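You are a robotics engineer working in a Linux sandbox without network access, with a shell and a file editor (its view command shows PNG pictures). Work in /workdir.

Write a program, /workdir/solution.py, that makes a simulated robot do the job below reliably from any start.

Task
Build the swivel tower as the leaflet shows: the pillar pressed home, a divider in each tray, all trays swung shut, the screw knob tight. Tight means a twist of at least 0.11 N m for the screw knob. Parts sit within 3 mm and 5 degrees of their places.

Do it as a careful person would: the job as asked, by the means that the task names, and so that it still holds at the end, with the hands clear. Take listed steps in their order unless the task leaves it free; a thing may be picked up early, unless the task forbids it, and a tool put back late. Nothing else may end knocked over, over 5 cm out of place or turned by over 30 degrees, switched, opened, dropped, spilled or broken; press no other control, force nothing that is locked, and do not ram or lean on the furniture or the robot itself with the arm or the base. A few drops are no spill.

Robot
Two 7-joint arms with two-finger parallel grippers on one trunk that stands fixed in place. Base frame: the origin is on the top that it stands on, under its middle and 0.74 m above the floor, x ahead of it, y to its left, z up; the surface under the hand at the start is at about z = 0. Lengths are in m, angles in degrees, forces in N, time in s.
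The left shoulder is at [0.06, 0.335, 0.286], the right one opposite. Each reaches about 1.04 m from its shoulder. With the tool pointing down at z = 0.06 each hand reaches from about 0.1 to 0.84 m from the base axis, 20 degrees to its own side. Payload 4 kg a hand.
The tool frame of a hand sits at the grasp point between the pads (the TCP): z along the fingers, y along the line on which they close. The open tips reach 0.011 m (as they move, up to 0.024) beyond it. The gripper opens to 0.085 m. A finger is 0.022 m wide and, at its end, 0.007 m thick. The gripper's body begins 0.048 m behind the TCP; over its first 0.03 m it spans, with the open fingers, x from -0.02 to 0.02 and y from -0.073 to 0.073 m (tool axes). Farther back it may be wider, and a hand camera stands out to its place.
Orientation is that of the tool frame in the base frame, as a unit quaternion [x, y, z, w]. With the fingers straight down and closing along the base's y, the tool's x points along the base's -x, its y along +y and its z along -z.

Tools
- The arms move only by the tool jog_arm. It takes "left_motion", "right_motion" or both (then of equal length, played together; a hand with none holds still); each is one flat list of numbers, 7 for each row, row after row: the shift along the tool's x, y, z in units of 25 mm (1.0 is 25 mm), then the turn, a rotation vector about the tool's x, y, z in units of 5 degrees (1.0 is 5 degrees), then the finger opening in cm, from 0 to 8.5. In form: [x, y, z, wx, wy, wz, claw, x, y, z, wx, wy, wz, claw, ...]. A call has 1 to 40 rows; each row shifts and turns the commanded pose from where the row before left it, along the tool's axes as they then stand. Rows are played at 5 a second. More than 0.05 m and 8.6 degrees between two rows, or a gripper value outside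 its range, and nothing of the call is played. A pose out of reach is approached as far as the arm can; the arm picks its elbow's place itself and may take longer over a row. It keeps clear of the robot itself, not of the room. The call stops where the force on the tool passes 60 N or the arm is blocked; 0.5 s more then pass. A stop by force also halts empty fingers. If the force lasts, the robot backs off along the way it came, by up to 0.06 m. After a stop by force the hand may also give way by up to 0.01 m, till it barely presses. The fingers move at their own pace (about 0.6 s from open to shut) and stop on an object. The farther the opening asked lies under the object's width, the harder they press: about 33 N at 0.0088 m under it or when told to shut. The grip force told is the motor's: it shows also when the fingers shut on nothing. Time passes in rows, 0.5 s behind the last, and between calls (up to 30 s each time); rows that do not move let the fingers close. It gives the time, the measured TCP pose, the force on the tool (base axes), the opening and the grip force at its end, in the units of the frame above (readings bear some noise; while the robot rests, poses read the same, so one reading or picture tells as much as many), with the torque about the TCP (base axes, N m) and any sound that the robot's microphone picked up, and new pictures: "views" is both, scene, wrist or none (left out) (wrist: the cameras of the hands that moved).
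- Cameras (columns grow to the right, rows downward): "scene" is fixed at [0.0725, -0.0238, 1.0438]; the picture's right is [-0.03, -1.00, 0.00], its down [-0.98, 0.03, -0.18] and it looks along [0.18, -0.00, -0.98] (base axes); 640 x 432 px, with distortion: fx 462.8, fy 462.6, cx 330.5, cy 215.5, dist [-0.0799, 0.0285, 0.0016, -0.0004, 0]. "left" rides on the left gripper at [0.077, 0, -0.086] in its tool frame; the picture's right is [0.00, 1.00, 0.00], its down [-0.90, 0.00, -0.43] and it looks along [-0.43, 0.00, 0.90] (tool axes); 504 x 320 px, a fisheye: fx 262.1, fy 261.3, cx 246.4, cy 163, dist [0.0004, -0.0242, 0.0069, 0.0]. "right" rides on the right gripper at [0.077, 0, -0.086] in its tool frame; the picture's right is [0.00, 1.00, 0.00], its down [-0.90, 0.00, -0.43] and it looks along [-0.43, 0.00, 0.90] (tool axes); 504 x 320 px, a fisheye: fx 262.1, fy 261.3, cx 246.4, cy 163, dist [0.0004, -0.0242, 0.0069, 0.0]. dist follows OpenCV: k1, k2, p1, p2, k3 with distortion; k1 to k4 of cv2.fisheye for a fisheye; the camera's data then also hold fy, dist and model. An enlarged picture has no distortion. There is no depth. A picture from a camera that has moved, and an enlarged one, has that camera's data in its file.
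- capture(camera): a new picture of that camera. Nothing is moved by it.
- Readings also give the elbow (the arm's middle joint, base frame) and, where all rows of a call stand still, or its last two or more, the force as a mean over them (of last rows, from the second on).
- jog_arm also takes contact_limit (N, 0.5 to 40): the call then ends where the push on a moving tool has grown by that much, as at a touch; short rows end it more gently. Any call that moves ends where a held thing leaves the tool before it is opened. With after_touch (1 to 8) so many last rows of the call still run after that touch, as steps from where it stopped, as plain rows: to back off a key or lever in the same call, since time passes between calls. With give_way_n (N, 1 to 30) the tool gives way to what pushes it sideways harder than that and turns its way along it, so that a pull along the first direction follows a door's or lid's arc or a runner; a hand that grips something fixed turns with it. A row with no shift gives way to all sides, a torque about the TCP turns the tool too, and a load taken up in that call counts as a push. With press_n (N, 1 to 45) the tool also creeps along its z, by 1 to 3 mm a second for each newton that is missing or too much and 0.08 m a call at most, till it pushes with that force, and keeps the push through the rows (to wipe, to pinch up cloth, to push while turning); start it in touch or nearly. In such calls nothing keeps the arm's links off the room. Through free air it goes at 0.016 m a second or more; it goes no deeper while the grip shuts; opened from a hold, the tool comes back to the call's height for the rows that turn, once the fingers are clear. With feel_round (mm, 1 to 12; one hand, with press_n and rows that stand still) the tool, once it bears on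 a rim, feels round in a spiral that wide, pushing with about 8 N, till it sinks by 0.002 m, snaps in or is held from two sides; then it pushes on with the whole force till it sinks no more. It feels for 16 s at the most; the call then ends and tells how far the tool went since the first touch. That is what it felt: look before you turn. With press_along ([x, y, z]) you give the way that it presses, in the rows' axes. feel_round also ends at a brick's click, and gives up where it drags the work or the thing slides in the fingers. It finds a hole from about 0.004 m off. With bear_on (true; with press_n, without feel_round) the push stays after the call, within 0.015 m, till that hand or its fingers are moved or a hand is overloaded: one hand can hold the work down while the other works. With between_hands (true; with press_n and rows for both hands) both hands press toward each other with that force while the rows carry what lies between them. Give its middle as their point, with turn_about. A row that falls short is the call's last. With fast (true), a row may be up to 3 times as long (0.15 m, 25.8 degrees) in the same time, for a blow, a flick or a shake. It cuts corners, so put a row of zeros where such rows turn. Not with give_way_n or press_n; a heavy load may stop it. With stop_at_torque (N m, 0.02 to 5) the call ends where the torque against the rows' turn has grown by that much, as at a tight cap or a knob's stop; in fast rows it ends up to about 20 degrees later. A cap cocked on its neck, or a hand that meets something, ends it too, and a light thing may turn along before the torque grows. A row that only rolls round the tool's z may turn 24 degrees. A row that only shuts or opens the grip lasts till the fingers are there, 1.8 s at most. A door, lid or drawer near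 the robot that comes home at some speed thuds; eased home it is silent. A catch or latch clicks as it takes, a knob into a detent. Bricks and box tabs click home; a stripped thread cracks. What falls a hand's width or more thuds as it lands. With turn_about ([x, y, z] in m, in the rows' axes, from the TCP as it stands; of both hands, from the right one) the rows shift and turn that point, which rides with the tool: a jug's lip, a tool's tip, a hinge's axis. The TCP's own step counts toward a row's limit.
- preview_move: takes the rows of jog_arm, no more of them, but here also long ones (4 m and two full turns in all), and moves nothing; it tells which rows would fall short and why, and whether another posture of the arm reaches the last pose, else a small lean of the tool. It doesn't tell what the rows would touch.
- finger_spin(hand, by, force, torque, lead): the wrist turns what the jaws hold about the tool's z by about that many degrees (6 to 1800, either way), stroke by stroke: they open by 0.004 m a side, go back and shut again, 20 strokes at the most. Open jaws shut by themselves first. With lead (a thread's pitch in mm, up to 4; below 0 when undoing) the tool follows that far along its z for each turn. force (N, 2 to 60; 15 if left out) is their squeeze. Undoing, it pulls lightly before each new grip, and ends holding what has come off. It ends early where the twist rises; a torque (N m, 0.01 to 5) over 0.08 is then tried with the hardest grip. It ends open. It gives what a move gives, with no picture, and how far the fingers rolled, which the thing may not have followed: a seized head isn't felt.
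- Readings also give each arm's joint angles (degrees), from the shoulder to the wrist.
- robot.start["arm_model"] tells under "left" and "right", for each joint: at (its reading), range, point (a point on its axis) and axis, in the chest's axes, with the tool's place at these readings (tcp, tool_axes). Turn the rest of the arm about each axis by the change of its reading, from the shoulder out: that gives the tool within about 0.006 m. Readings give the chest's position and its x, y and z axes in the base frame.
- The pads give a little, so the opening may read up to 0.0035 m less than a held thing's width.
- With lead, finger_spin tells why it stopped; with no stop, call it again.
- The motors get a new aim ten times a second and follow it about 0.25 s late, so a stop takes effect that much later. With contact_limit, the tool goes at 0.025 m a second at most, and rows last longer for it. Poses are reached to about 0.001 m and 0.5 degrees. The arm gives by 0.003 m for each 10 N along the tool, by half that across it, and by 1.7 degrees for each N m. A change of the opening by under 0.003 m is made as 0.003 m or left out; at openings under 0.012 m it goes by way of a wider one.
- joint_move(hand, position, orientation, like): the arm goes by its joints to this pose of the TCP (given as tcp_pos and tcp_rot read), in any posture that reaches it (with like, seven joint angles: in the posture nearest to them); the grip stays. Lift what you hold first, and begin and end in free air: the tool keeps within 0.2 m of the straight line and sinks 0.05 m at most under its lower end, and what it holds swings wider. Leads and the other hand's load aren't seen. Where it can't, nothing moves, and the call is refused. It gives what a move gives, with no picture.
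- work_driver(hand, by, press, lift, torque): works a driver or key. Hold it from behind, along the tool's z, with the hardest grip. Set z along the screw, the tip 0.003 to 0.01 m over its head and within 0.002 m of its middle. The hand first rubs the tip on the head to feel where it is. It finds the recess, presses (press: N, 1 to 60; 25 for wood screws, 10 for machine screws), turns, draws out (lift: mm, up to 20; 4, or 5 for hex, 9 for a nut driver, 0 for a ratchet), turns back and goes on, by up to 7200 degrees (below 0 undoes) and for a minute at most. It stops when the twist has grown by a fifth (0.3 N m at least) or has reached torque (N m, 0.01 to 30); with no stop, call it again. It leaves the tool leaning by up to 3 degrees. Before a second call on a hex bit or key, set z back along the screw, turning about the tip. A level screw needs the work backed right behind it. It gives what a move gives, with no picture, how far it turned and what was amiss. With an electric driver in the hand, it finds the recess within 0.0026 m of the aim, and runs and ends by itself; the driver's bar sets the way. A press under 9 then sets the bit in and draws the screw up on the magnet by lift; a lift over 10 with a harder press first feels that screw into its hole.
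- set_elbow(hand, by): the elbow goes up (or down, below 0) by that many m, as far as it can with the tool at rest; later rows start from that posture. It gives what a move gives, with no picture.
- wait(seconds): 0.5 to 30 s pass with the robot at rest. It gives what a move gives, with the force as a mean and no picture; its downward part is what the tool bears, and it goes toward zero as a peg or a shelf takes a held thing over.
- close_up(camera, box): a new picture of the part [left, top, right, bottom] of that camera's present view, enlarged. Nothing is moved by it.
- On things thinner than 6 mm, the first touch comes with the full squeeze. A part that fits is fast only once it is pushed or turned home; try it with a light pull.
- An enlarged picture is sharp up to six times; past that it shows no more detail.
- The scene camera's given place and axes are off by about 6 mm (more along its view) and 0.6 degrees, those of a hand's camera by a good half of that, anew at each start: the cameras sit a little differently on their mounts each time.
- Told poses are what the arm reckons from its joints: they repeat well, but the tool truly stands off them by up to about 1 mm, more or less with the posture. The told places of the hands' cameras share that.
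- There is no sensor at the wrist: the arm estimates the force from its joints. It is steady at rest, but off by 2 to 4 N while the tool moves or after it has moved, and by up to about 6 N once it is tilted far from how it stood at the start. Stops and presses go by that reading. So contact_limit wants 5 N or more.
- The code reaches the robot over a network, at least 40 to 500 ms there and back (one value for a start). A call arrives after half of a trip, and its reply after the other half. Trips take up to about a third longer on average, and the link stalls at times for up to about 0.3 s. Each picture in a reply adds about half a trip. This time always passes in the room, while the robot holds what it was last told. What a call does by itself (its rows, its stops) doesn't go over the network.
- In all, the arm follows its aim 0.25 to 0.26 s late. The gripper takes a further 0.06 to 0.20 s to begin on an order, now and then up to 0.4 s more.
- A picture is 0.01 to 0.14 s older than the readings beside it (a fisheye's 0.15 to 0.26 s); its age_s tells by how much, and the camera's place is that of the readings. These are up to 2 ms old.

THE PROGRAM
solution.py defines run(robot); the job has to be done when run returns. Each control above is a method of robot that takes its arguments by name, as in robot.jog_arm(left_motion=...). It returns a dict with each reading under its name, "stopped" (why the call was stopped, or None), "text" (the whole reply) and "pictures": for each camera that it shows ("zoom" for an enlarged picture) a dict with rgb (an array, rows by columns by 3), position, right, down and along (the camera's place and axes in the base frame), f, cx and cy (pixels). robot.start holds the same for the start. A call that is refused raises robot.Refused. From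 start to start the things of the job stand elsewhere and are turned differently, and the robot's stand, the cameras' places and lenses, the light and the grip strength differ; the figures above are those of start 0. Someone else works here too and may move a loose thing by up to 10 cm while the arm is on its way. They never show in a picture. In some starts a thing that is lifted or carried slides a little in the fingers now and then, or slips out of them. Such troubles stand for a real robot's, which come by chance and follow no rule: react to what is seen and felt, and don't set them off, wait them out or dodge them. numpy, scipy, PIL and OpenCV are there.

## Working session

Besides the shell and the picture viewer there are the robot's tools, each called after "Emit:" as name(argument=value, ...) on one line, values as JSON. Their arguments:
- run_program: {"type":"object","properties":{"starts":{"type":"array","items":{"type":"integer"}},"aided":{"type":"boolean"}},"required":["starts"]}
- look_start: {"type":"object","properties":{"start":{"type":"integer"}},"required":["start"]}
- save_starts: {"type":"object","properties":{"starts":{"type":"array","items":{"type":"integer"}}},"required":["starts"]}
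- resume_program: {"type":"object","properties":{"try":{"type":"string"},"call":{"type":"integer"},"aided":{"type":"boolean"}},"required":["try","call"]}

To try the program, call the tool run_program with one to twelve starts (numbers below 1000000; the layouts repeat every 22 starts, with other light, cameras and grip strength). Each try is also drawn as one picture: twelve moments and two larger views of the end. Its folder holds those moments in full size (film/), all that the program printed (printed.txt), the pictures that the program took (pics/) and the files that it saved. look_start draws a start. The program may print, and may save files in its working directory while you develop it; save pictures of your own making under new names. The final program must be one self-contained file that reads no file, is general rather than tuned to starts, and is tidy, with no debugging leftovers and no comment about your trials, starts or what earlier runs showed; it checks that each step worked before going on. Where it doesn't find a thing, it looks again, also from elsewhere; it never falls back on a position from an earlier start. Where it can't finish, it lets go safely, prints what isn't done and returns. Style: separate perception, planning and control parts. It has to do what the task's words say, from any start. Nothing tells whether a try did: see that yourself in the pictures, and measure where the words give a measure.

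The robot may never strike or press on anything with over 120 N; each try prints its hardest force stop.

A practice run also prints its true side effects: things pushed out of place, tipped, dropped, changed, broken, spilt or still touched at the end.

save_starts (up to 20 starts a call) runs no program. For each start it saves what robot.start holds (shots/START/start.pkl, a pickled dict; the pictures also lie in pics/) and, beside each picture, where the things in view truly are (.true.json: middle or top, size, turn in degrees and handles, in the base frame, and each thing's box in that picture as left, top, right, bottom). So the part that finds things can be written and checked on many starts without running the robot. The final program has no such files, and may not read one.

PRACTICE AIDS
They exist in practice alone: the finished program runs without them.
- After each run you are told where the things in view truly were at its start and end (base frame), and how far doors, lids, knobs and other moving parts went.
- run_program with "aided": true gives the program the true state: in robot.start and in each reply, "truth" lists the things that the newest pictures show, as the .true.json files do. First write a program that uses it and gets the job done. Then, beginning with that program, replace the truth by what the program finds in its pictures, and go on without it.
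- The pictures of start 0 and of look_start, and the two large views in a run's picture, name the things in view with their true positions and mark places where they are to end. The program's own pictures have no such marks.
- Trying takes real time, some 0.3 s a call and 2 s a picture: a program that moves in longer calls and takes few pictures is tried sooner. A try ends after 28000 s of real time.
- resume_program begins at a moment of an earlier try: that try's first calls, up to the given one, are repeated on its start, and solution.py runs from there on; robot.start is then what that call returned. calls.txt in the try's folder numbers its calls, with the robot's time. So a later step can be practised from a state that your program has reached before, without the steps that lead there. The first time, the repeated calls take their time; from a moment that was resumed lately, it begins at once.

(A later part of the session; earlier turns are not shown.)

```bash
cd /workdir; cat src/60_job.py
```

```text
# ======================================================================================
# The job
# ======================================================================================

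@dataclass
class Hold:
    """A part in a hand."""
    arm: Arm
    shape: Shape
    grip: Grip          # as it was planned
    tool: np.ndarray    # the tool's pose in the part's frame, as last measured
    failures: int = 0

    @property
    def body(self):
        return Body(self.shape, self.arm.pose @ inv(self.tool))


class Job:
    """Works through the leaflet, looking before and checking after each step."""
    ATTEMPTS = 20
    CARRY = STUD_TOP + 25 * MM    # above this height a part is clear of the tower
    SETTLE = 4.5 * MM             # fingers may meet what a part lies on this far above their goal
    SKIM = 2.5 * MM               # a tray swings freely if the hand stays this far above its goal
    THREAD_ANGLE = 360 * (THREAD_START - THREAD_END) / THREAD_PITCH
    DITHER = ((0, 0), (0, 0), (0, 0), (1, 0), (-1, 0), (0, 1), (0, -1))    # mm, fit after fit

    def __init__(self, robot):
        self.robot, self.steps = robot, leaflet()
        self.arms = {side: Arm(robot, side) for side in ("left", "right")}
        self.planner = Planner({side: arm.chain for side, arm in self.arms.items()})
        self.scene, self.hold, self.working = Scene(), None, None
        self.step, self.dither, self.chosen = self.steps[0], None, None
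        self.troubles = (Trouble, robot.Refused, np.linalg.LinAlgError, cv2.error)
        self.last_seen, self.pressed, self.screwed = {}, False, 0.0

    def run(self):
        try:
            self.persist(self.steps[0], lambda _: self.survey())
            for step in self.steps:
                self.persist(step, self.add)
            self.persist(self.steps[-1], self.tighten)
            print("The tower is built.")
        except Exception as error:    # whatever it is, the hands must let go safely
            missing = [step.name for step in self.steps if step.name not in self.scene.built]
            print(f"Stopped: {error!r}. Not done: {', '.join([*missing, 'tightening'])}.")
        self.withdraw()

    def persist(self, step, action):
        """Tries an action until it works, backing off after each failure."""
        self.step, self.dither = step, itertools.cycle(self.DITHER)
        self.planner.shunned, self.planner.blamed = [], []
        for _ in range(self.ATTEMPTS):
            try:
                return action(step)
            except self.troubles as trouble:
                print(f"{step.name}: {trouble}")
                self.planner.blamed.append(self.chosen)
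            with contextlib.suppress(*self.troubles):
                self.back_off(step)
        raise Defeat(f"the {step.name} would not go into its place")

    def add(self, step):
        """Adds a part to the tower."""
        if self.hold and (self.hold.failures > 1 or self.hold.grip not in step.kind.grips):
            self.put_away(step)
        if not self.hold:
            self.fetch(step)
        if self.hold:
            self.fit(step, self.align(step) @ spot_at(*next(self.dither), 0))
            if not self.look_at_seat(step):
                raise Trouble("it is not seen in its place")
        if step.name not in self.scene.built:
            raise Trouble("it does not sit right")

    # Finding things -------------------------------------------------------------------

    def survey(self):
        """Looks over the bench with both hands, and learns how their cameras sit."""
        arms = list(self.arms.values())
        views = [arm.view(arm.lens) for arm in arms]
        paths, way = {}, {arm: np.copysign(1, arm.chain.roll(arm.pose)) for arm in arms}
        for arm in arms:
            out = np.array([0.31, arm.pose[1, 3]]) - arm.chain.shoulder[:2]
            out[0] = max(out[0], np.sqrt(max(0.3 ** 2 - out[1] ** 2, 0)))
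            spot = arm.chain.upright([*arm.chain.shoulder[:2] + out, 0.37], 120 * way[arm])
            paths[arm] = glide(arm.aim, spot)
        for _ in range(3):
            follow_together(self.robot, paths)
            views += [arm.glance() for arm in arms]
            paths = {arm: [arm.aim @ turn_z(-way[arm] * angle) for angle in range(20, 121, 20)]
                     for arm in arms}
        for arm in arms:
            pictures = [view.picture for view in views if view.mount is arm.mount]
            calibrate_on_pads(pictures, arm.eye, arm.mount, arm.gap)
        sides = [view.pose[1, 3] for view in views]
        region = [(-0.06, min(sides) - 0.25), (0.72, max(sides) + 0.35)]
        refine(Finder(views, region).rims(), views, (6, 6, 0, 0, 0, 0),
               mounts=[arm.mount for arm in arms], doubts=(3, 2, 1.2, 0.7, 0.4))
        finder, scene = Finder(views, region), self.scene
        middle = shift(0.35, np.mean(sides))
        found = {name: finder.find(name) or self.look_for(name, middle)
                 for name in ("foot", "pillar", "rack")}
        scene.foot, stand = found["foot"].pose, found["pillar"].pose
        scene.fixed["stand"] = Body(STAND, stand)
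        scene.loose["pillar"] = Body(PILLAR, stand @ shift(z=STAND_TOP))
        scene.set_rack(found["rack"], [s.name for s in self.steps if s.kind is DIVIDER_KIND])
        for step in self.steps:
            self.last_seen[step.name] = middle
            body = step.name not in scene.loose and finder.find(step.name)
            if body:
                scene.loose[step.name] = body
        self.planner.set_bench(scene.bench(), None)
        strip = scene.bench() @ BOARD_AT
        board = finder.board(strip) or Finder(self.look_round(strip), region).board(strip)
        self.planner.set_bench(scene.bench(), board)

    def recognise(self, name, views, near, reach):
        """A thing that some views show within `reach` of a place, or None."""
        solids = self.scene.solids(name) if name != "foot" else self.scene.on_table()
        region = [near[:2, 3] - reach - 0.07, near[:2, 3] + reach + 0.07]
        finder = Finder(views, region, solids + self.load())
        if name == "foot" and self.scene.foot is not None:
            shapes = [self.scene.tower(bare=bare).shape for bare in (False, True)]
            return finder.foot(shapes, [levelled(self.scene.foot)])
        return finder.find(name)

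    def look_round(self, spot, points=None):
        """Views from above a place with the hand rolled three ways; of some points, close ones."""
        point = self.planner.vantage(spot)
        arms = [self.hold.arm] if self.hold else self.arms.values()
        arm = min(arms, key=lambda arm: arm.chain.strain(arm.chain.upright(point, 0))
                  + 0.5 * (arm is not self.working))
        way, views = np.copysign(1, arm.chain.roll(arm.pose)), []
        for roll in (110, 0, -110):
            route = self.route(arm, arm.chain.upright(point, way * roll))
            if route:
                self.take(arm, route)
                views.append(arm.glance() if points is None else arm.close_up(points, 20))
        return views

    def look_for(self, name, near):
        """Looks for the foot, the stand or the rack."""
        for spot in lookouts(near, 0.25)[:12]:
            views = self.look_round(spot)
            body = views and self.recognise(name, views, spot, 0.22)
            if body:
                return body
        raise Defeat(f"the {name} is nowhere to be seen")

    def search(self, step):
        """Finds a part however it lies, starting where it was last seen."""
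        name, shape, scene = step.name, step.kind.shape, self.scene

        def strays(spot, points, reach, *poses):
            views = self.look_round(spot, points)
            if len(views) < 2:
                return []
            return scene.strays(name, shape, views, self.planner.bench, spot, reach, poses)

        if (self.working and apart(self.working.pose, scene.seat(step)) < 0.06
                and apart(self.last_seen[name], scene.seat(step)) < 0.015
                and self.look_at_seat(step)):
            return
        for spot in lookouts(self.last_seen[name], 0.16)[:40]:
            for guess in strays(spot, place(spot, arc(125, 20)[:, :3]), 0.12):
                for body in strays(guess.pose @ shape.middle(), guess.skin(), 0.08, guess.pose):
                    return self.note(step, body)
        raise Defeat(f"the {name} is nowhere to be seen")

    def note(self, step, body):
        """Notes a part as built if it sits in its place, and else as loose.

        A tray may be left ajar, for it is shut by its divider.  A divider needs its tray shut:
        closely at first, and after some failures as far as the task asks.
        """
        scene, seat = self.scene, self.scene.foot @ step.seat
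        off = min((inv(seat @ turn_z(angle)) @ body.pose for angle in step.kind.turns),
                  key=lambda off: abs(yaw_of(off)))
        ajar = (step.kind is DIVIDER_KIND and yaw_of(scene.built[scene.open_tray()].pose)
                > min(1.5 + 0.4 * len(self.planner.blamed), 2.7))
        if (self.pressed and norm(off[:3, 3]) < step.kind.leeway and tilt_of(off) < 3.5
                and abs(yaw_of(off)) < 8 and not ajar):
            angle = yaw_of(off) if step.kind is TRAY_KIND else 0
            scene.built[step.name] = Body(body.shape, swung(angle) @ step.seat)
            scene.loose.pop(step.name, None)
        else:
            scene.loose[step.name] = body
            if has_fallen(body.pose) and apart(body.pose, scene.foot) > 0.14:
                scene.pass_over(step.name)    # there will be more room round it later

    def look_again(self, arm, step):
        """Finds a part anew from just above it; tells whether it is about where it was."""
        name, before = step.name, self.scene.loose.pop(step.name)
        self.last_seen[name] = before.pose
        body, solids = Body(before.shape, before.pose), self.scene.solids()
        view = arm.close_up(before.skin(), 25)
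        if (step.kind is DIVIDER_KIND and tilt_of(body.pose) < 45
                and fit_divider(body, view, solids, (4, 9, 0, 0, 0, 2.4)) > 0.25):
            there = True
            count_crests([body], [view])
        elif has_fallen(before.pose) or step.kind is DIVIDER_KIND:
            body.pose = before.pose
            there = has_fallen(before.pose) and fit_fallen(name, body, view, solids)
        elif step.kind.turns == ANY_TURN:
            there = fit_on_table(body, [view], solids, 7, 0) > 0.5
        else:
            there = fit_turnable(body, [view], solids) > 0.6
        if not there:
            movable = step.kind in (TRAY_KIND, LID_KIND, KNOB_KIND) and not has_fallen(before.pose)
            body = movable and self.recognise(name, [arm.glance()], before.pose, 0.11)
        if body:
            self.scene.loose[name] = body
        return there and norm(rotation_vector(inv(before.pose) @ body.pose)) < np.radians(8)

    # Getting about --------------------------------------------------------------------

    def load(self):
        """The solids of the part that is held."""
        return self.hold.body.solids() if self.hold else []

    def postures(self):
        return {side: (arm.joints, arm.aim) for side, arm in self.arms.items()}

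    def obstacles(self, arm):
        """The things on the table, and the other hand if that holds a part."""
        holder = self.hold.arm if self.hold else arm
        other = [] if holder is arm else self.load() + hand_at(holder.pose, holder.gap)
        return self.scene.solids() + other

    def route(self, arm, pose, dip=0.0):
        hold, things = self.hold, self.obstacles(arm)
        load = place(inv(hold.tool), hold.shape.skin()) if hold and hold.arm is arm else ()
        return self.planner.route(arm.side, arm.joints, arm.aim, pose, things, load, dip)

    def take(self, arm, route):
        self.make_room(arm, route.balls, 0.02)
        self.working = arm
        arm.take(route)

    def travel(self, arm, *poses, dip=0.0):
        """Goes to the first of some poses to which there is a free way."""
        route = next(filter(None, (self.route(arm, pose, dip) for pose in poses)), None)
        if route is None:
            raise Trouble(f"the {arm.side} arm has no free way")
        self.take(arm, route)

    def make_room(self, arm, balls, margin):
        """Moves the other arm away if it is idle and near the room that this one needs."""
        other = self.arms[opposite(arm.side)]
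        if ball_gap(balls, other.balls()) < margin:
            idle = not (self.hold and self.hold.arm is other)
            route = idle and self.planner.parking(other.side, other.joints, other.aim,
                                                  self.obstacles(other), balls, arm.balls())
            if route:
                other.take(route)
            elif ball_gap(balls, other.balls()) < 0:
                raise Trouble(f"the {other.side} arm cannot get out of the way")

    def watch(self, arm, pose, body):
        """Goes to the pose near a given one from which the camera sees the most of a body."""
        load = [solid.moved(inv(arm.pose)) for solid in self.load()]
        site = Site(pose, self.scene.solids(), 0)

        def loss(spot):
            camera = arm.camera(spot)
            eye = place(inv(body.pose), camera.pose[:3, 3])
            points = place(body.pose, body.shape.samples(eye)[:, :3])
            seen = camera.visible(points, body.solids() + [solid.moved(spot) for solid in load])
            return (apart(spot, pose) - seen.mean()
                    + 0.05 * min(self.planner.effort(arm.side, site, spot, arm.gap), 20))

        back, aside = (unit(pose[:3, k] * [-1, -1, 0]) for k in (0, 1))
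        spots = sorted((shift(*x * back + y * aside) @ pose
                        for x in (0, 0.035, 0.07) for y in (0, 0.04, -0.04)), key=loss)
        self.travel(arm, *spots[:3], pose)

    # Fetching a part ------------------------------------------------------------------

    def seat_site(self, step):
        return Site(self.scene.seat(step), self.scene.solids(step.name), step.lift)

    def plan(self, step):
        """How to take a part, and whether it can go straight to its seat in that grip."""
        kind, planner, arms, seat = step.kind, self.planner, self.postures(), self.seat_site(step)
        pose = self.scene.loose[step.name].pose
        source = Site(shift(z=self.SETTLE * has_fallen(pose)) @ pose, seat.things, planner.HOVER)
        fitting = [] if kind is KNOB_KIND and has_fallen(pose) else kind.grips
        direct = planner.transfer(kind, source, seat, arms, planner.picks(source, arms, fitting))
        if direct and (direct.cost < 4 or kind in (PILLAR_KIND, DIVIDER_KIND)):
            return direct, True
        picks = planner.picks(source, arms, kind.grips + kind.spare)
        stops = planner.stops(kind, seat.things, seat, arms)
        cost, first = planner.relay(kind, source, stops, arms,
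                                    [pick for pick in picks if pick.grip.lean < 60])
< truncated lines 298-399 >
...)
            idle.move(idle.aim @ back, 0.02)
        self.check_hold()
        self.make_room(taker, taker.balls(), 0.12)

    def set_down(self, step, poses):
        """Puts the held part down at the first of some poses to which there is a free way."""
        hold, arm = self.hold, self.hold.arm
        self.travel(arm, *(shift(z=0.03) @ pose @ hold.tool for pose in poses), dip=0.03)
        pose = shift(z=-0.03) @ arm.aim @ inv(hold.tool)
        arm.reach(shift(z=-MM) @ pose @ hold.tool, 4 * MM)
        self.release(step)
        self.scene.loose[step.name] = tidied(Body(hold.shape, pose))

    def release(self, step):
        hold = self.hold
        self.last_seen[step.name], self.hold = hold.body.pose, None
        hold.arm.set_jaws(hold.grip.width + 9 * MM)
        hold.arm.rise(0.03, 0.01)

    # Fitting a part -------------------------------------------------------------------

    def over_seat(self, step):
        """The tool's pose with the held part on its seat, turned as is easiest."""
        arm, site = self.hold.arm, self.seat_site(step)
        poses = [site.pose @ turn_z(angle) @ self.hold.tool for angle in step.kind.turns]
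        roll, leeway = (-75, 60) if step.kind is KNOB_KIND else (arm.chain.roll(arm.aim), 600)
        efforts = [self.planner.effort(arm.side, site, pose, self.hold.grip.opening)
                   + abs(arm.chain.roll(pose) - roll) / leeway for pose in poses]
        if min(efforts) == np.inf:
            self.put_away(step)
            raise Trouble("its place is out of reach with this grip")
        return poses[int(np.argmin(efforts))]

    def sight_tower(self, step):
        """Brings the held part above the tower and finds the tower there; gives the view."""
        arm, scene = self.hold.arm, self.scene
        for _ in range(3):
            high = shift(z=self.CARRY - step.seat[2, 3]) @ self.over_seat(step)
            self.watch(arm, high, scene.tower())
            self.check_hold()
            view, noted = arm.glance(), scene.foot
            view.cover += self.load()
            scene.track(view)
            if scene.refit([view], [], (0, 0, 0.05)):
                return view
            scene.foot = noted
            moved = self.recognise("foot", [view], noted, 0.11) or self.look_for("foot", noted)
            scene.foot = levelled(moved.pose)
        raise Trouble("the tower is not plainly seen")

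    def has_tipped(self, step):
        """Whether the held part has been tipped by what it met, unless the pillar hides it."""
        hold, pillar = self.hold, Body(PILLAR, self.scene.foot @ self.steps[0].seat)
        eye, body = hold.arm.camera(hold.arm.pose).pose[:3, 3], hold.body
        if np.any([solid.hides(eye, body.skin()) for solid in pillar.solids()], 0).mean() > 0.3:
            return False
        pose = self.measure_hold(step)[0]
        return pose is None or tilt_of(inv(body.pose) @ pose) > 3

    def align(self, step):
        """Measures the held part against the tower; gives the tool's pose that seats it."""
        hold, arm, scene = self.hold, self.hold.arm, self.scene
        overview = self.sight_tower(step)
        seat = self.over_seat(step)
        spin = inv(scene.seat(step)) @ seat @ inv(hold.tool)
        self.travel(arm, shift(z=step.lift + 3 * MM) @ seat, dip=step.lift + 3 * MM)
        pose, view = self.measure_hold(step, place(scene.seat(step), (0, 0, step.lift - 0.015)))
        if pose is None:
            raise Trouble("it is not plainly seen in the hand")
        hold.tool = inv(pose) @ arm.pose
        view.cover += self.load()
        scene.refit([overview, view], [], (*step.seat[:2, 3], step.entry))
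        return scene.seat(step) @ spin @ hold.tool

    def fit(self, step, seat):
        """Brings the held part to its seat; `seat` is the tool's pose there."""
        {PILLAR_KIND: self.press_pillar, TRAY_KIND: self.thread_tray, LID_KIND: self.lower_lid,
         DIVIDER_KIND: self.slot_divider, KNOB_KIND: self.start_knob}[step.kind](step, seat)

    @staticmethod
    def poise(arm, pose):
        """Holds the tool as exactly as can be at a pose in free air."""
        arm.move(pose)
        if norm(arm.aim[:3, 3] - pose[:3, 3]) > 0.3 * MM:
            arm.move(pose)

    def short_of(self, seat):
        """How far the tool stands above a pose."""
        return self.hold.arm.pose[2, 3] - seat[2, 3]

    def press_pillar(self, step, seat):
        arm = self.hold.arm
        self.poise(arm, shift(z=step.lift - 3 * MM) @ seat)
        arm.heard = ""
        arm.reach(shift(z=-MM) @ seat, 3 * MM)
        if self.short_of(seat) > 6 * MM:
            arm.press(20, 1, feel_round=4)
        for force in (26, 36):
            if "snap" not in arm.heard and self.short_of(seat) < 6 * MM:
                arm.press(force, 2.4)
        if "snap" not in arm.heard and self.short_of(seat) > 0:
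            raise Trouble("it did not snap home")
        self.pressed = True
        self.release(step)

    def thread_tray(self, step, seat):
        """Lowers a tray down the rod, a little open, and swings it shut."""
        arm, frame = self.hold.arm, seat @ inv(self.hold.tool)

        def at(angle, height):
            return frame @ swung(angle, height) @ self.hold.tool

        self.poise(arm, at(5, step.lift - 3 * MM))
        caught = arm.reach(at(5, ROD_SHOULDER - 13 * MM - step.seat[2, 3]), 3 * MM)
        if caught or self.has_tipped(step):
            raise Trouble("its sleeve caught on the rod")
        if arm.reach(at(5, self.SKIM)) and self.short_of(seat) > 2 * self.SKIM:
            raise Trouble("it stuck on the rod")
        arm.feel([*(at(angle, self.SKIM) for angle in (4, 3, 2, 1, 0, 0)), at(0, MM)])
        self.release(step)

    def slot_divider(self, step, seat):
        """Puts a divider in with one end first, and swings its tray shut by it."""
        arm, site = self.hold.arm, self.seat_site(step)
        held = inv(site.pose) @ seat

        def at(x, z, tilt=0):
            return site.pose @ spot_at(x, 0, z) @ turn_y(tilt) @ held

        end = min((-1, 1), key=lambda end: 0.4 * end
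                  + self.planner.crowding(at(0, 21, 4 * end), arm.gap, site.things))
        self.poise(arm, at(-1.8 * end, 27, 4 * end))
        way = [(-1.8, 24, 4), (-1.8, 21, 4), (-1.8, 21, 4), (0.9, 21, 4), (0.9, 21, 4),
               (0.9, 19.5, 2), (0.6, 17, 0), *((0, z, 0) for z in (14, 11, 8, 5, 2.5, 0.5))]
        touched = arm.feel([at(x * end, z, tilt * end) for x, z, tilt in way])
        opened = self.find_grooves(site, held) if touched else 0
        if self.has_tipped(step):
            raise Trouble("it met something above its place")
        shut = self.scene.foot @ swung(-0.5) @ step.seat @ spot_at(-1.3 - 0.9 * opened, 0, 0) @ held
        up, over = (raised(pose, seat[2, 3] + self.SKIM) for pose in (arm.aim, shut))
        arm.feel([up, *glide(up, over, MM, 1), over, shift(z=0.5 * MM) @ shut])
        self.release(step)

    def find_grooves(self, site, held):
        """Tries a divider that stopped in its tray a little turned and aside, till it sinks.

        Gives the angle by which the tray has proved to be farther open than was thought.
        """
        arm, seat = self.hold.arm, site.pose @ held
        if self.short_of(seat) < 16 * MM:
            arm.reach(shift(z=0.5 * MM) @ seat, 2.5 * MM)
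        tries, yaw = [(0, 2), (0, -2), (1.2, 0), (-1.2, 0), (0, 3.6)], 0
        while self.short_of(seat) > 3 * MM:
            if not tries or self.short_of(seat) > 16 * MM:
                raise Trouble("it met something above its place")
            y, yaw = tries.pop(0)
            arm.feel([site.pose @ spot_at(0, y, z) @ turn_z(yaw) @ held
                      for z in (16, 16, 14, 12, 9, 6, 3, 0.5, 0.5)])
        return max(yaw, 0)

    def lower_lid(self, step, seat):
        arm = self.hold.arm
        self.poise(arm, shift(z=step.lift - 3 * MM) @ seat)
        touched = arm.reach(shift(z=-0.5 * MM) @ seat, 2.5 * MM)
        if (touched and self.short_of(seat) > 3 * MM) or self.has_tipped(step):
            raise Trouble("it met something above its place")
        self.release(step)

    def start_knob(self, step, seat):
        """Sets the knob on its thread and gives it a first turn."""
        arm = self.hold.arm
        self.poise(arm, shift(z=step.lift - 3 * MM) @ seat)
        arm.reach(shift(z=-2 * MM) @ seat, 2 * MM)
        if self.short_of(seat) > 1.6 * MM:
            arm.press(8, 1, feel_round=3)
        if self.short_of(seat) > 1.6 * MM:
            raise Trouble("it did not go onto its thread")
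        angle = self.roll_range(arm)[1] - arm.chain.roll(arm.pose)
        self.screwed += angle
        try:
            arm.twist(levelled(arm.pose @ inv(self.hold.tool)), angle, 6)
        finally:
            self.release(step)

    def look_at_seat(self, step):
        """Looks for a part at its seat from the hand above it; tells whether it shows there."""
        arm, scene = self.working, self.scene
        left = yaw_of(inv(scene.seat(step)) @ self.last_seen[step.name])
        spin = turn_z(min(step.kind.turns, key=lambda angle: abs(wrap(angle - left))))
        high = raised(shift(z=0.02) @ arm.aim, self.CARRY + 0.02)
        for roll in (0, 60, -60):
            body = Body(step.kind.shape, scene.seat(step) @ spin)
            if step.name in scene.built or (roll and not self.route(arm, high @ turn_z(roll))):
                continue
            self.watch(arm, high @ turn_z(roll), body)
            view = arm.close_up(np.vstack([body.skin(), scene.tower().skin()]))
            scene.track(view, body.solids(), (0, -8) if step.kind is KNOB_KIND else (0,))
            scene.refit([view], body.solids(), step.seat[:3, 3])
            body.pose, solids = scene.seat(step) @ spin, scene.tower().solids()
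            if step.kind is DIVIDER_KIND:
                there = fit_divider(body, view, solids, (2, 3, 4, 0, 0, 4.8)) > 0.25
            else:
                there = fit_in_tower(body, [view], solids) > 0.45
            if there:
                self.note(step, body)
        return step.name in scene.built or step.name in scene.loose

    # Tightening the knob --------------------------------------------------------------

    def roll_range(self, arm):
        """How far the tool can roll each way over the knob; makes room for that."""
        *ends, balls = self.planner.roll_range(arm.side, arm.joints, arm.aim, TURNING_GRIP.opening,
                                               self.scene.solids("knob"))
        self.make_room(arm, balls, 0.02)
        return ends

    def over_knob(self, arm, axis, roll, height=0.0):
        """The tool's pose round the knob, as far as that has been screwed down."""
        level = max(THREAD_START - THREAD_PITCH * self.screwed / 360, THREAD_END)
        return arm.chain.upright((axis @ shift(z=level + height) @ TURNING_GRIP.pose)[:3, 3], roll)

    def tighten(self, step):
        """Screws the knob down until the tower gives way, or the fingers slip in three grips.

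        The hand keeps turning round one axis, so that its strokes do not walk the tower along.
        """
        if step.name not in self.scene.built:
            self.add(step)
        arm, axis, firm = self.working, levelled(self.scene.foot @ ROD), 0
        arm.claw = TURNING_GRIP.opening
        above = (self.over_knob(arm, axis, roll, 0.03) for roll in (0, -60, 60))
        self.travel(arm, *above, dip=0.03)
        arm.move(self.over_knob(arm, axis, arm.chain.roll(arm.aim), 6 * MM))
        first, last = self.roll_range(arm)
        while firm < 3:
            if self.screwed > 1.6 * self.THREAD_ANGLE or last - first < 40:
                raise Trouble("it does not get tight")
            if apart(axis, self.scene.foot @ ROD) > 3.5 * MM:
                axis = levelled(self.scene.foot @ ROD)
            arm.roll_to(first)
            self.poise(arm, self.over_knob(arm, axis, first))
            arm.set_jaws(0)
            if arm.gap < 12 * MM:
                del self.scene.built[step.name]
                self.screwed = 0.0
            if not arm.holds(TURNING_GRIP):
                raise Trouble(f"the fingers closed to {arm.gap / MM:.1f} mm")
            sign = self.stroke(arm, last)
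            firm = sign and firm + sign
            arm.set_jaws(TURNING_GRIP.width + 12 * MM)
            arm.rise(9 * MM)

    def stroke(self, arm, last):
        """Turns the knob up to a roll, by small steps near the thread's end.

        The hand presses down with half of what the pads can bear, so that neither the tower nor
        the fingers give way before the twist is well over what is asked for.  Gives 3 if the
        tower turned all the same, and 1 if in a small step the fingers slipped and sank or the
        wrist felt a hard twist, which may have other causes than a tight knob.
        """
        scene, force = self.scene, float(np.clip(0.37 * arm.squeeze, 7, 12))
        arm.press(force, 1.2)
        while (room := last - arm.chain.roll(arm.pose)) > 12:
            to_go = self.THREAD_ANGLE - 50 - self.screwed
            angle, start, noted = min(room, max(to_go, 14)), arm.pose, scene.foot
            stopped = arm.twist(levelled(start), angle, force)
            self.screwed += arm.chain.roll(arm.pose) - arm.chain.roll(start)
            scene.track(arm.glance(), turns=range(0, -33, -8))
            if yaw_of(inv(noted) @ scene.foot) < -3 - angle / 20:
                return 3
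            if stopped or start[2, 3] - arm.pose[2, 3] > (1.4 + angle / 120) * MM:
                return int(to_go < 14)
        return 0

    # When something goes wrong --------------------------------------------------------

    def back_off(self, step):
        """Lifts the working hand clear, with the part if it still has it."""
        hold = self.hold
        arm = hold.arm if hold else self.working
        if arm is None:
            return
        arm.play([arm.aim] * 2)
        if hold and arm.gap > 0.4 * hold.grip.width:
            hold.failures += 1
            height = self.CARRY - hold.body.pose[2, 3]
        else:
            if hold:
                self.last_seen[step.name], self.hold = hold.body.pose, None
            arm.set_jaws(max(arm.claw, arm.gap + 12 * MM if arm.claw == 0 else 0))
            height = min(0.05, self.CARRY + 0.05 - arm.pose[2, 3])
        if height > 0:
            arm.reach(shift(z=min(height, 0.03)) @ arm.aim)
            arm.rise(max(height - 0.03, 0))

    def withdraw(self):
        """Puts down what is held and takes the hands clear."""
        try:
            if self.hold:
                self.put_away(self.step, passes=0)
            for arm in self.arms.values():
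                if arm.aim[2, 3] < 0.26:
                    arm.move(raised(arm.aim, 0.26))
        except self.troubles as trouble:
            print(f"While withdrawing: {trouble}")


def run(robot):
    Job(robot).run()
```

```bash
cd /workdir; cat dev/fuzz.py; cat dev/mock.py | head -150
```

```text
"""fuzz.py seeds: mock runs with shifted things and slid grips"""
import mock; from mock import *
class FJob(MJob):
    def survey(s):
        super().survey(); r=s.rng; sc=s.scene
        for k,b in sc.loose.items():
            if b.shape in (TRAY,LID,KNOB): b.pose=shift(*r.normal(0,0.004,2))@b.pose@turn_z(r.normal(0,3))
        sc.foot=shift(*r.normal(0,0.004,2))@sc.foot@turn_z(r.normal(0,3))
        s.victim=r.choice([*TRAY_HUES,'lid','knob','knob','foot'])
    def look_again(s,arm,step):
        r=s.rng; sc=s.scene
        if step.name==s.victim or (s.victim=='foot' and step.name=='pillar'):
            v=s.victim; s.victim=None
            for _ in range(50):
                a=r.uniform(0,7); d=shift(*r.uniform(0.03,0.1)*np.array([np.cos(a),np.sin(a)]))
                b=Body(FOOT,d@sc.foot) if v=='foot' else Body(sc.loose[v].shape,d@sc.loose[v].pose@turn_z(r.normal(0,10)))
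                others=(sc.on_table() if v=='foot' else sc.solids(v))+s.planner.bench+s.planner.robot
                if clearance(spread(b),others)>0.012:
                    s.robot.log.append(f'MOVE{v[:2]}{(b.pose[:2,3]*100).round().tolist()}')
                    if v=='foot': sc.foot=b.pose; return True
                    sc.loose[v]=b; return False
        return True
    def align(s,step):
        h=s.hold; r=s.rng
        if r.random()<0.15 and step.kind is not KNOB_KIND:
            piv=shift(z=finger_reach(h.grip.width)-5*MM)
            h.tool=h.tool@piv@shift(r.normal(0,1.5*MM),0,r.uniform(-3,0)*MM)@turn_y(r.normal(0,4))@inv(piv); s.robot.log.append('~')
        return super().align(step)
if __name__=='__main__':
  for seed in eval(sys.argv[1]):
    n=seed%20; m=Mock(n); j=FJob(m); j.n=n; j.m=None; j.rng=np.random.default_rng(seed); m.attach(j); t0=time.time()
    core.print=lambda *a: m.log.append('['+' '.join(a).replace('divider of the ','d ')[:70]+']') if 'built' not in a[0] else None
    j.run(); print(seed,n,*m.log,f'| T{m.t:.0f} c{time.time()-t0:.0f} sw{m.sw:.0f} e{m.elb} g{m.mingap*1000:.0f}',flush=True)
from util import *
from layouts import layout,start
import core,traceback
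class Refused(Exception): pass
class Mock:
    Refused=Refused
    def __init__(s,n):
        s.start=start(n); s.t=0; s.log=[]
    def attach(s,job):
        s.job=job; s.q={h:a.joints.copy() for h,a in job.arms.items()}; s.aim={h:a.chain.forward(a.joints)[0] for h,a in job.arms.items()}
        s.off={h:inv(s.aim[h])@a.pose for h,a in job.arms.items()}; s.aim={h:a.pose.copy() for h,a in job.arms.items()}; s.gap={h:0.085 for h in s.q}; s.sw=0; s.mingap=1; s.elb=0
    def reply(s,text=''):
        r={'stopped':None,'text':text}
        for h,a in s.job.arms.items():
            r[h+'_tcp_pos']=s.aim[h][:3,3]; r[h+'_tcp_rot']=Rotation.from_matrix(s.aim[h][:3,:3]).as_quat(); r[h+'_joint angles']=np.degrees(s.q[h]); r[h+'_finger_gap']=s.gap[h]; r[h+'_grasp_force']=30; r[h+'_elbow']=a.chain.forward(s.q[h])[2]
        return r
    def jog_arm(s,**kw):
        n=0
        for h,a in s.job.arms.items():
            if h+'_motion' not in kw: continue
            R=np.array(kw[h+'_motion']).reshape(-1,7); n=len(R); o=[x for x in s.job.arms.values() if x is not a][0]
            for r in R:
                assert norm(r[:3])*.025<=0.05 and (norm(r[3:6])*5<=8.6 or (norm(r[:5])<1e-6 and abs(r[5])*5<=24)),r
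                s.aim[h]=s.aim[h]@nudge(np.r_[r[:3]*.025,np.radians(r[3:6]*5)])
                keep=a.chain.LEAST_ROOM; a.chain.LEAST_ROOM=keep*0; f=a.chain.follow(s.q[h],[s.aim[h]]); a.chain.LEAST_ROOM=keep
                if f is None: s.log.append(f'SHORT {h} {np.degrees(s.q[h]).round().tolist()} {s.aim[h][:3,3].round(2)} '+'/'.join(f.name for f in traceback.extract_stack()[-7:-2])); return s.reply('out of reach')
                s.q[h]=f[0]; s.sw=max(s.sw,abs(np.degrees(f[0][2]))); s.mingap=min(s.mingap,ball_gap(a.chain.balls([s.aim[h]],f[1]),o.balls()))
            s.gap[h]=R[-1,6]/100 or s.job.width[h]
        s.t+=n*0.2+0.8
        return s.reply()
    def joint_move(s,hand,position,orientation,like):
        a=s.job.arms[hand]; q=np.radians(like); s.t+=1+np.degrees(abs(q-s.q[hand]).max())/20; s.elb+=1; s.q[hand]=q
        s.aim[hand]=shift(*position); s.aim[hand][:3,:3]=Rotation.from_quat(orientation).as_matrix(); return s.reply()
class MJob(Job):
    def survey(s):
        L=layout(s.n); tp={t['name']:true_pose(t) for t in L}; sc=s.scene; P=shift(*tp['white pillar'][:2,3])
        if s.m is not None:
            tp={t['name']:true_pose(t) for t in layout(s.m)}; d=P@inv(shift(*tp['white pillar'][:2,3])); tp={k:d@v for k,v in tp.items()}
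        sc.foot=tp['tower foot']; sc.fixed['stand']=Body(STAND,P); sc.loose['pillar']=Body(PILLAR,P@shift(z=STAND_TOP))
        sc.set_rack(Body(RACK,P@shift(0.005,-0.155)),[x.name for x in s.steps if x.kind is DIVIDER_KIND]); s.planner.set_bench(sc.bench(),Body(BOARD,P@shift(0.0685,MM*{2:59,3:42,6:12,9:82,10:25,12:46,13:66,15:37,16:28,18:53}.get(s.n if s.m is None else s.m,40)))); s.width={}
        for k in TRAY_HUES: sc.loose[k]=Body(TRAY,tp[k.replace(' ',' round ')])
        sc.loose['lid']=Body(LID,tp['tower lid']); sc.loose['knob']=Body(KNOB,shift(*tp['screw knob'][:3,3]))
        s.last_seen={x.name:shift() for x in s.steps}
        paths={}
        for a in s.arms.values():
            out=np.array([0.31,a.pose[1,3]])-a.chain.shoulder[:2]; out[0]=max(out[0],np.sqrt(max(.09-out[1]**2,0))); w=np.sign(a.chain.roll(a.pose))
            a.follow(glide(a.aim,a.chain.upright([*a.chain.shoulder[:2]+out,0.37],120*w))); a.follow([a.aim@turn_z(-w*k) for k in range(20,241,20)])
    def plan(s,step):
        t,d=super().plan(step); s.robot.log.append(f"{step.name[0] if 'div' in step.name else step.name[:2]}{t.side[0].upper()}{t.cost:.0f}{'' if d else '>'}"); return t,d
    def look_again(s,arm,step): return True
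    def sight_tower(s,step):
        high=shift(z=s.CARRY-step.seat[2,3])@s.over_seat(step); s.watch(s.hold.arm,high,s.scene.tower())
    def align(s,step):
        s.sight_tower(step); arm=s.hold.arm; seat=s.over_seat(step); s.travel(arm,shift(z=step.lift+.003)@seat,dip=step.lift+.003); return seat
    def fit(s,step,seat): s.hold.arm.reach(seat); s.release(step)
    def tighten(s,step): pass
    def look_at_seat(s,step):
        arm=s.working; body=Body(step.kind.shape,s.scene.seat(step))
        s.watch(arm,raised(shift(z=0.02)@arm.aim,s.CARRY+0.02),body); s.scene.built[step.name]=Body(body.shape,step.seat); s.scene.loose.pop(step.name,None); return True
    def close_on(s,arm,body,grip,way): s.width[arm.side]=grip.width; return super().close_on(arm,body,grip,way)
    def measure_hold(s,step,*p): return s.hold.body.pose,None
    def hand_over(s,step,way): s.robot.log.append(f'H{s.hold.grip.lean:.0f}-{way.grip.lean:.0f}c{way.cost:.0f}'); super().hand_over(step,way)
    def set_down(s,step,poses):
        super().set_down(step,poses)
        if has_fallen(s.scene.loose[step.name].pose): s.robot.log.append('LAID')
if __name__=='__main__':
  for n in eval(sys.argv[1]):
    m=Mock(n%100); j=MJob(m); j.n=n%100; j.m=n//100-1 if n>=100 else None; j.ATTEMPTS=1; m.attach(j); t0=time.time()
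    core.print=lambda *a: m.log.append('['+' '.join(a).replace('divider of the ','d ')[:60]+']') if 'built' not in a[0] else None
    j.run(); print(n,*m.log,f'| T{m.t:.0f} c{time.time()-t0:.0f} sw{m.sw:.0f} e{m.elb} g{m.mingap*1000:.0f}',flush=True)
```

```bash
cd /workdir; sed -n 280,402p src/60_job.py; ls runs | tail -5; ls runs/$(ls runs | tail -1)
```

```text
    # Fetching a part ------------------------------------------------------------------

    def seat_site(self, step):
        return Site(self.scene.seat(step), self.scene.solids(step.name), step.lift)

    def plan(self, step):
        """How to take a part, and whether it can go straight to its seat in that grip."""
        kind, planner, arms, seat = step.kind, self.planner, self.postures(), self.seat_site(step)
        pose = self.scene.loose[step.name].pose
        source = Site(shift(z=self.SETTLE * has_fallen(pose)) @ pose, seat.things, planner.HOVER)
        fitting = [] if kind is KNOB_KIND and has_fallen(pose) else kind.grips
        direct = planner.transfer(kind, source, seat, arms, planner.picks(source, arms, fitting))
        if direct and (direct.cost < 4 or kind in (PILLAR_KIND, DIVIDER_KIND)):
            return direct, True
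        picks = planner.picks(source, arms, kind.grips + kind.spare)
        stops = planner.stops(kind, seat.things, seat, arms)
        cost, first = planner.relay(kind, source, stops, arms,
                                    [pick for pick in picks if pick.grip.lean < 60])
        if direct and direct.cost < cost + 1:
            return direct, True
        first = first or planner.transfer(kind, source, None, arms, picks)
        if first is None:
            if not self.scene.pass_over(step.name):
                del self.scene.loose[step.name]
                self.last_seen[step.name] = pose
            raise Trouble("no hand can get at it")
        return first, False

    def fetch(self, step):
        """Takes a part in a grip that suits its seat, unless it turns out to sit there."""
        for _ in range(6):
            if step.name not in self.scene.loose:
                self.search(step)
            if step.name in self.scene.built:
                return
            transfer, direct = self.plan(step)
            arm, grip, self.chosen = self.arms[transfer.side], transfer.grip, transfer.side
            self.make_room(arm, transfer.balls, 0.09)
            arm.claw = grip.opening
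            low = self.scene.loose[step.name].pose @ grip.pose
            self.travel(arm, shift(z=self.planner.HOVER) @ low, dip=self.planner.HOVER)
            if self.look_again(arm, step):
                self.pick_up(arm, step, grip)
                if direct:
                    return
                self.put_away(step)
        raise Trouble("it keeps getting away")

    def close_on(self, arm, body, grip, way):
        """Closes a hand on a part, coming in against a direction; gives the hold."""
        goal = body.pose @ grip.pose
        arm.move(shift(*0.022 * way) @ goal)
        if arm.reach(goal) and norm((arm.pose - goal)[:3, 3]) > self.SETTLE:
            self.planner.shunned.append(goal)
            raise Trouble("the fingers met something on their way")
        arm.set_jaws(0)
        if not arm.holds(grip):
            self.planner.shunned.append(goal)
            raise Trouble(f"the fingers closed to {arm.gap / MM:.1f} mm")
        return Hold(arm, body.shape, grip, inv(body.pose) @ arm.aim)

    def pick_up(self, arm, step, grip):
        body = self.scene.loose[step.name]
        self.hold = self.close_on(arm, body, grip, way_out(body.pose @ grip.pose))
        del self.scene.loose[step.name]
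        on_tower = apart(body.pose, self.scene.foot) < 0.06
        arm.reach(shift(z=max(0.016, on_tower * (step.entry - body.pose[2, 3]))) @ arm.aim)
        arm.rise(0.03)
        self.check_hold()

    def check_hold(self):
        if not self.hold.arm.holds(self.hold.grip):
            raise Trouble("it is not held as it should be")

    def measure_hold(self, step, *points):
        """Looks closely at the held part; gives its pose, or None, and the view."""
        hold = self.hold
        shape = hold.shape if hold.grip in step.kind.grips else LOOKS[hold.shape].shape
        pivot = hold.tool @ shift(z=finger_reach(hold.grip.width) - 5 * MM)
        body = Body(shape, hold.body.pose, pivot)
        view = hold.arm.close_up(np.vstack([body.skin(), *points]))
        return body.pose if fit_in_hand(body, view) else None, view

    def update_hold(self, step):
        """Notes how the held part sits in the fingers now, if that shows; gives that grip."""
        hold, pose = self.hold, self.measure_hold(step)[0]
        if pose is not None:
            hold.tool = inv(pose) @ hold.arm.pose
        return replace(hold.grip, pose=hold.tool)

    def put_away(self, step, passes=3):
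        """Stands the held part on the table, if need be after passing it from hand to hand.

        Where that cannot be done, the part is laid down as it is.
        """
        kind, planner, things = step.kind, self.planner, self.scene.solids()
        stops = planner.stops(kind, things, self.seat_site(step), self.postures())
        while True:
            side, grip = self.hold.arm.side, self.update_hold(step)
            poses = planner.landings(kind, side, grip, stops)[:10]
            way = (not poses and passes > 0 and self.hold.failures < 3
                   and planner.handover(kind, side, grip, stops, self.postures(), things))
            if not way:
                return self.set_down(step, poses + planner.layings(kind, side, grip, things))
            self.hand_over(step, way)
            passes -= 1

    def hand_over(self, step, way):
        """Passes the held part to the other hand."""
        hold, giver, taker = self.hold, self.hold.arm, self.arms[way.side]
        back = shift(z=-self.planner.STANDOFF)
        self.travel(giver, way.target @ hold.tool)
        taker.claw = way.grip.opening
        self.travel(taker, way.target @ way.grip.pose @ back)
        self.update_hold(step)
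        try:
            self.hold = self.close_on(taker, hold.body, way.grip, -taker.aim[:3, 2])
        finally:
            idle, grip = (taker, way.grip) if self.hold is hold else (giver, hold.grip)
            idle.set_jaws(grip.opening)
            idle.move(idle.aim @ back, 0.02)
        self.check_hold()
        self.make_room(taker, taker.balls(), 0.12)
038_start129
038_start132
038_start133
038_start134
038_start143
calls.txt
film
film.png
log.pkl
pics
printed.txt
solution.py
```

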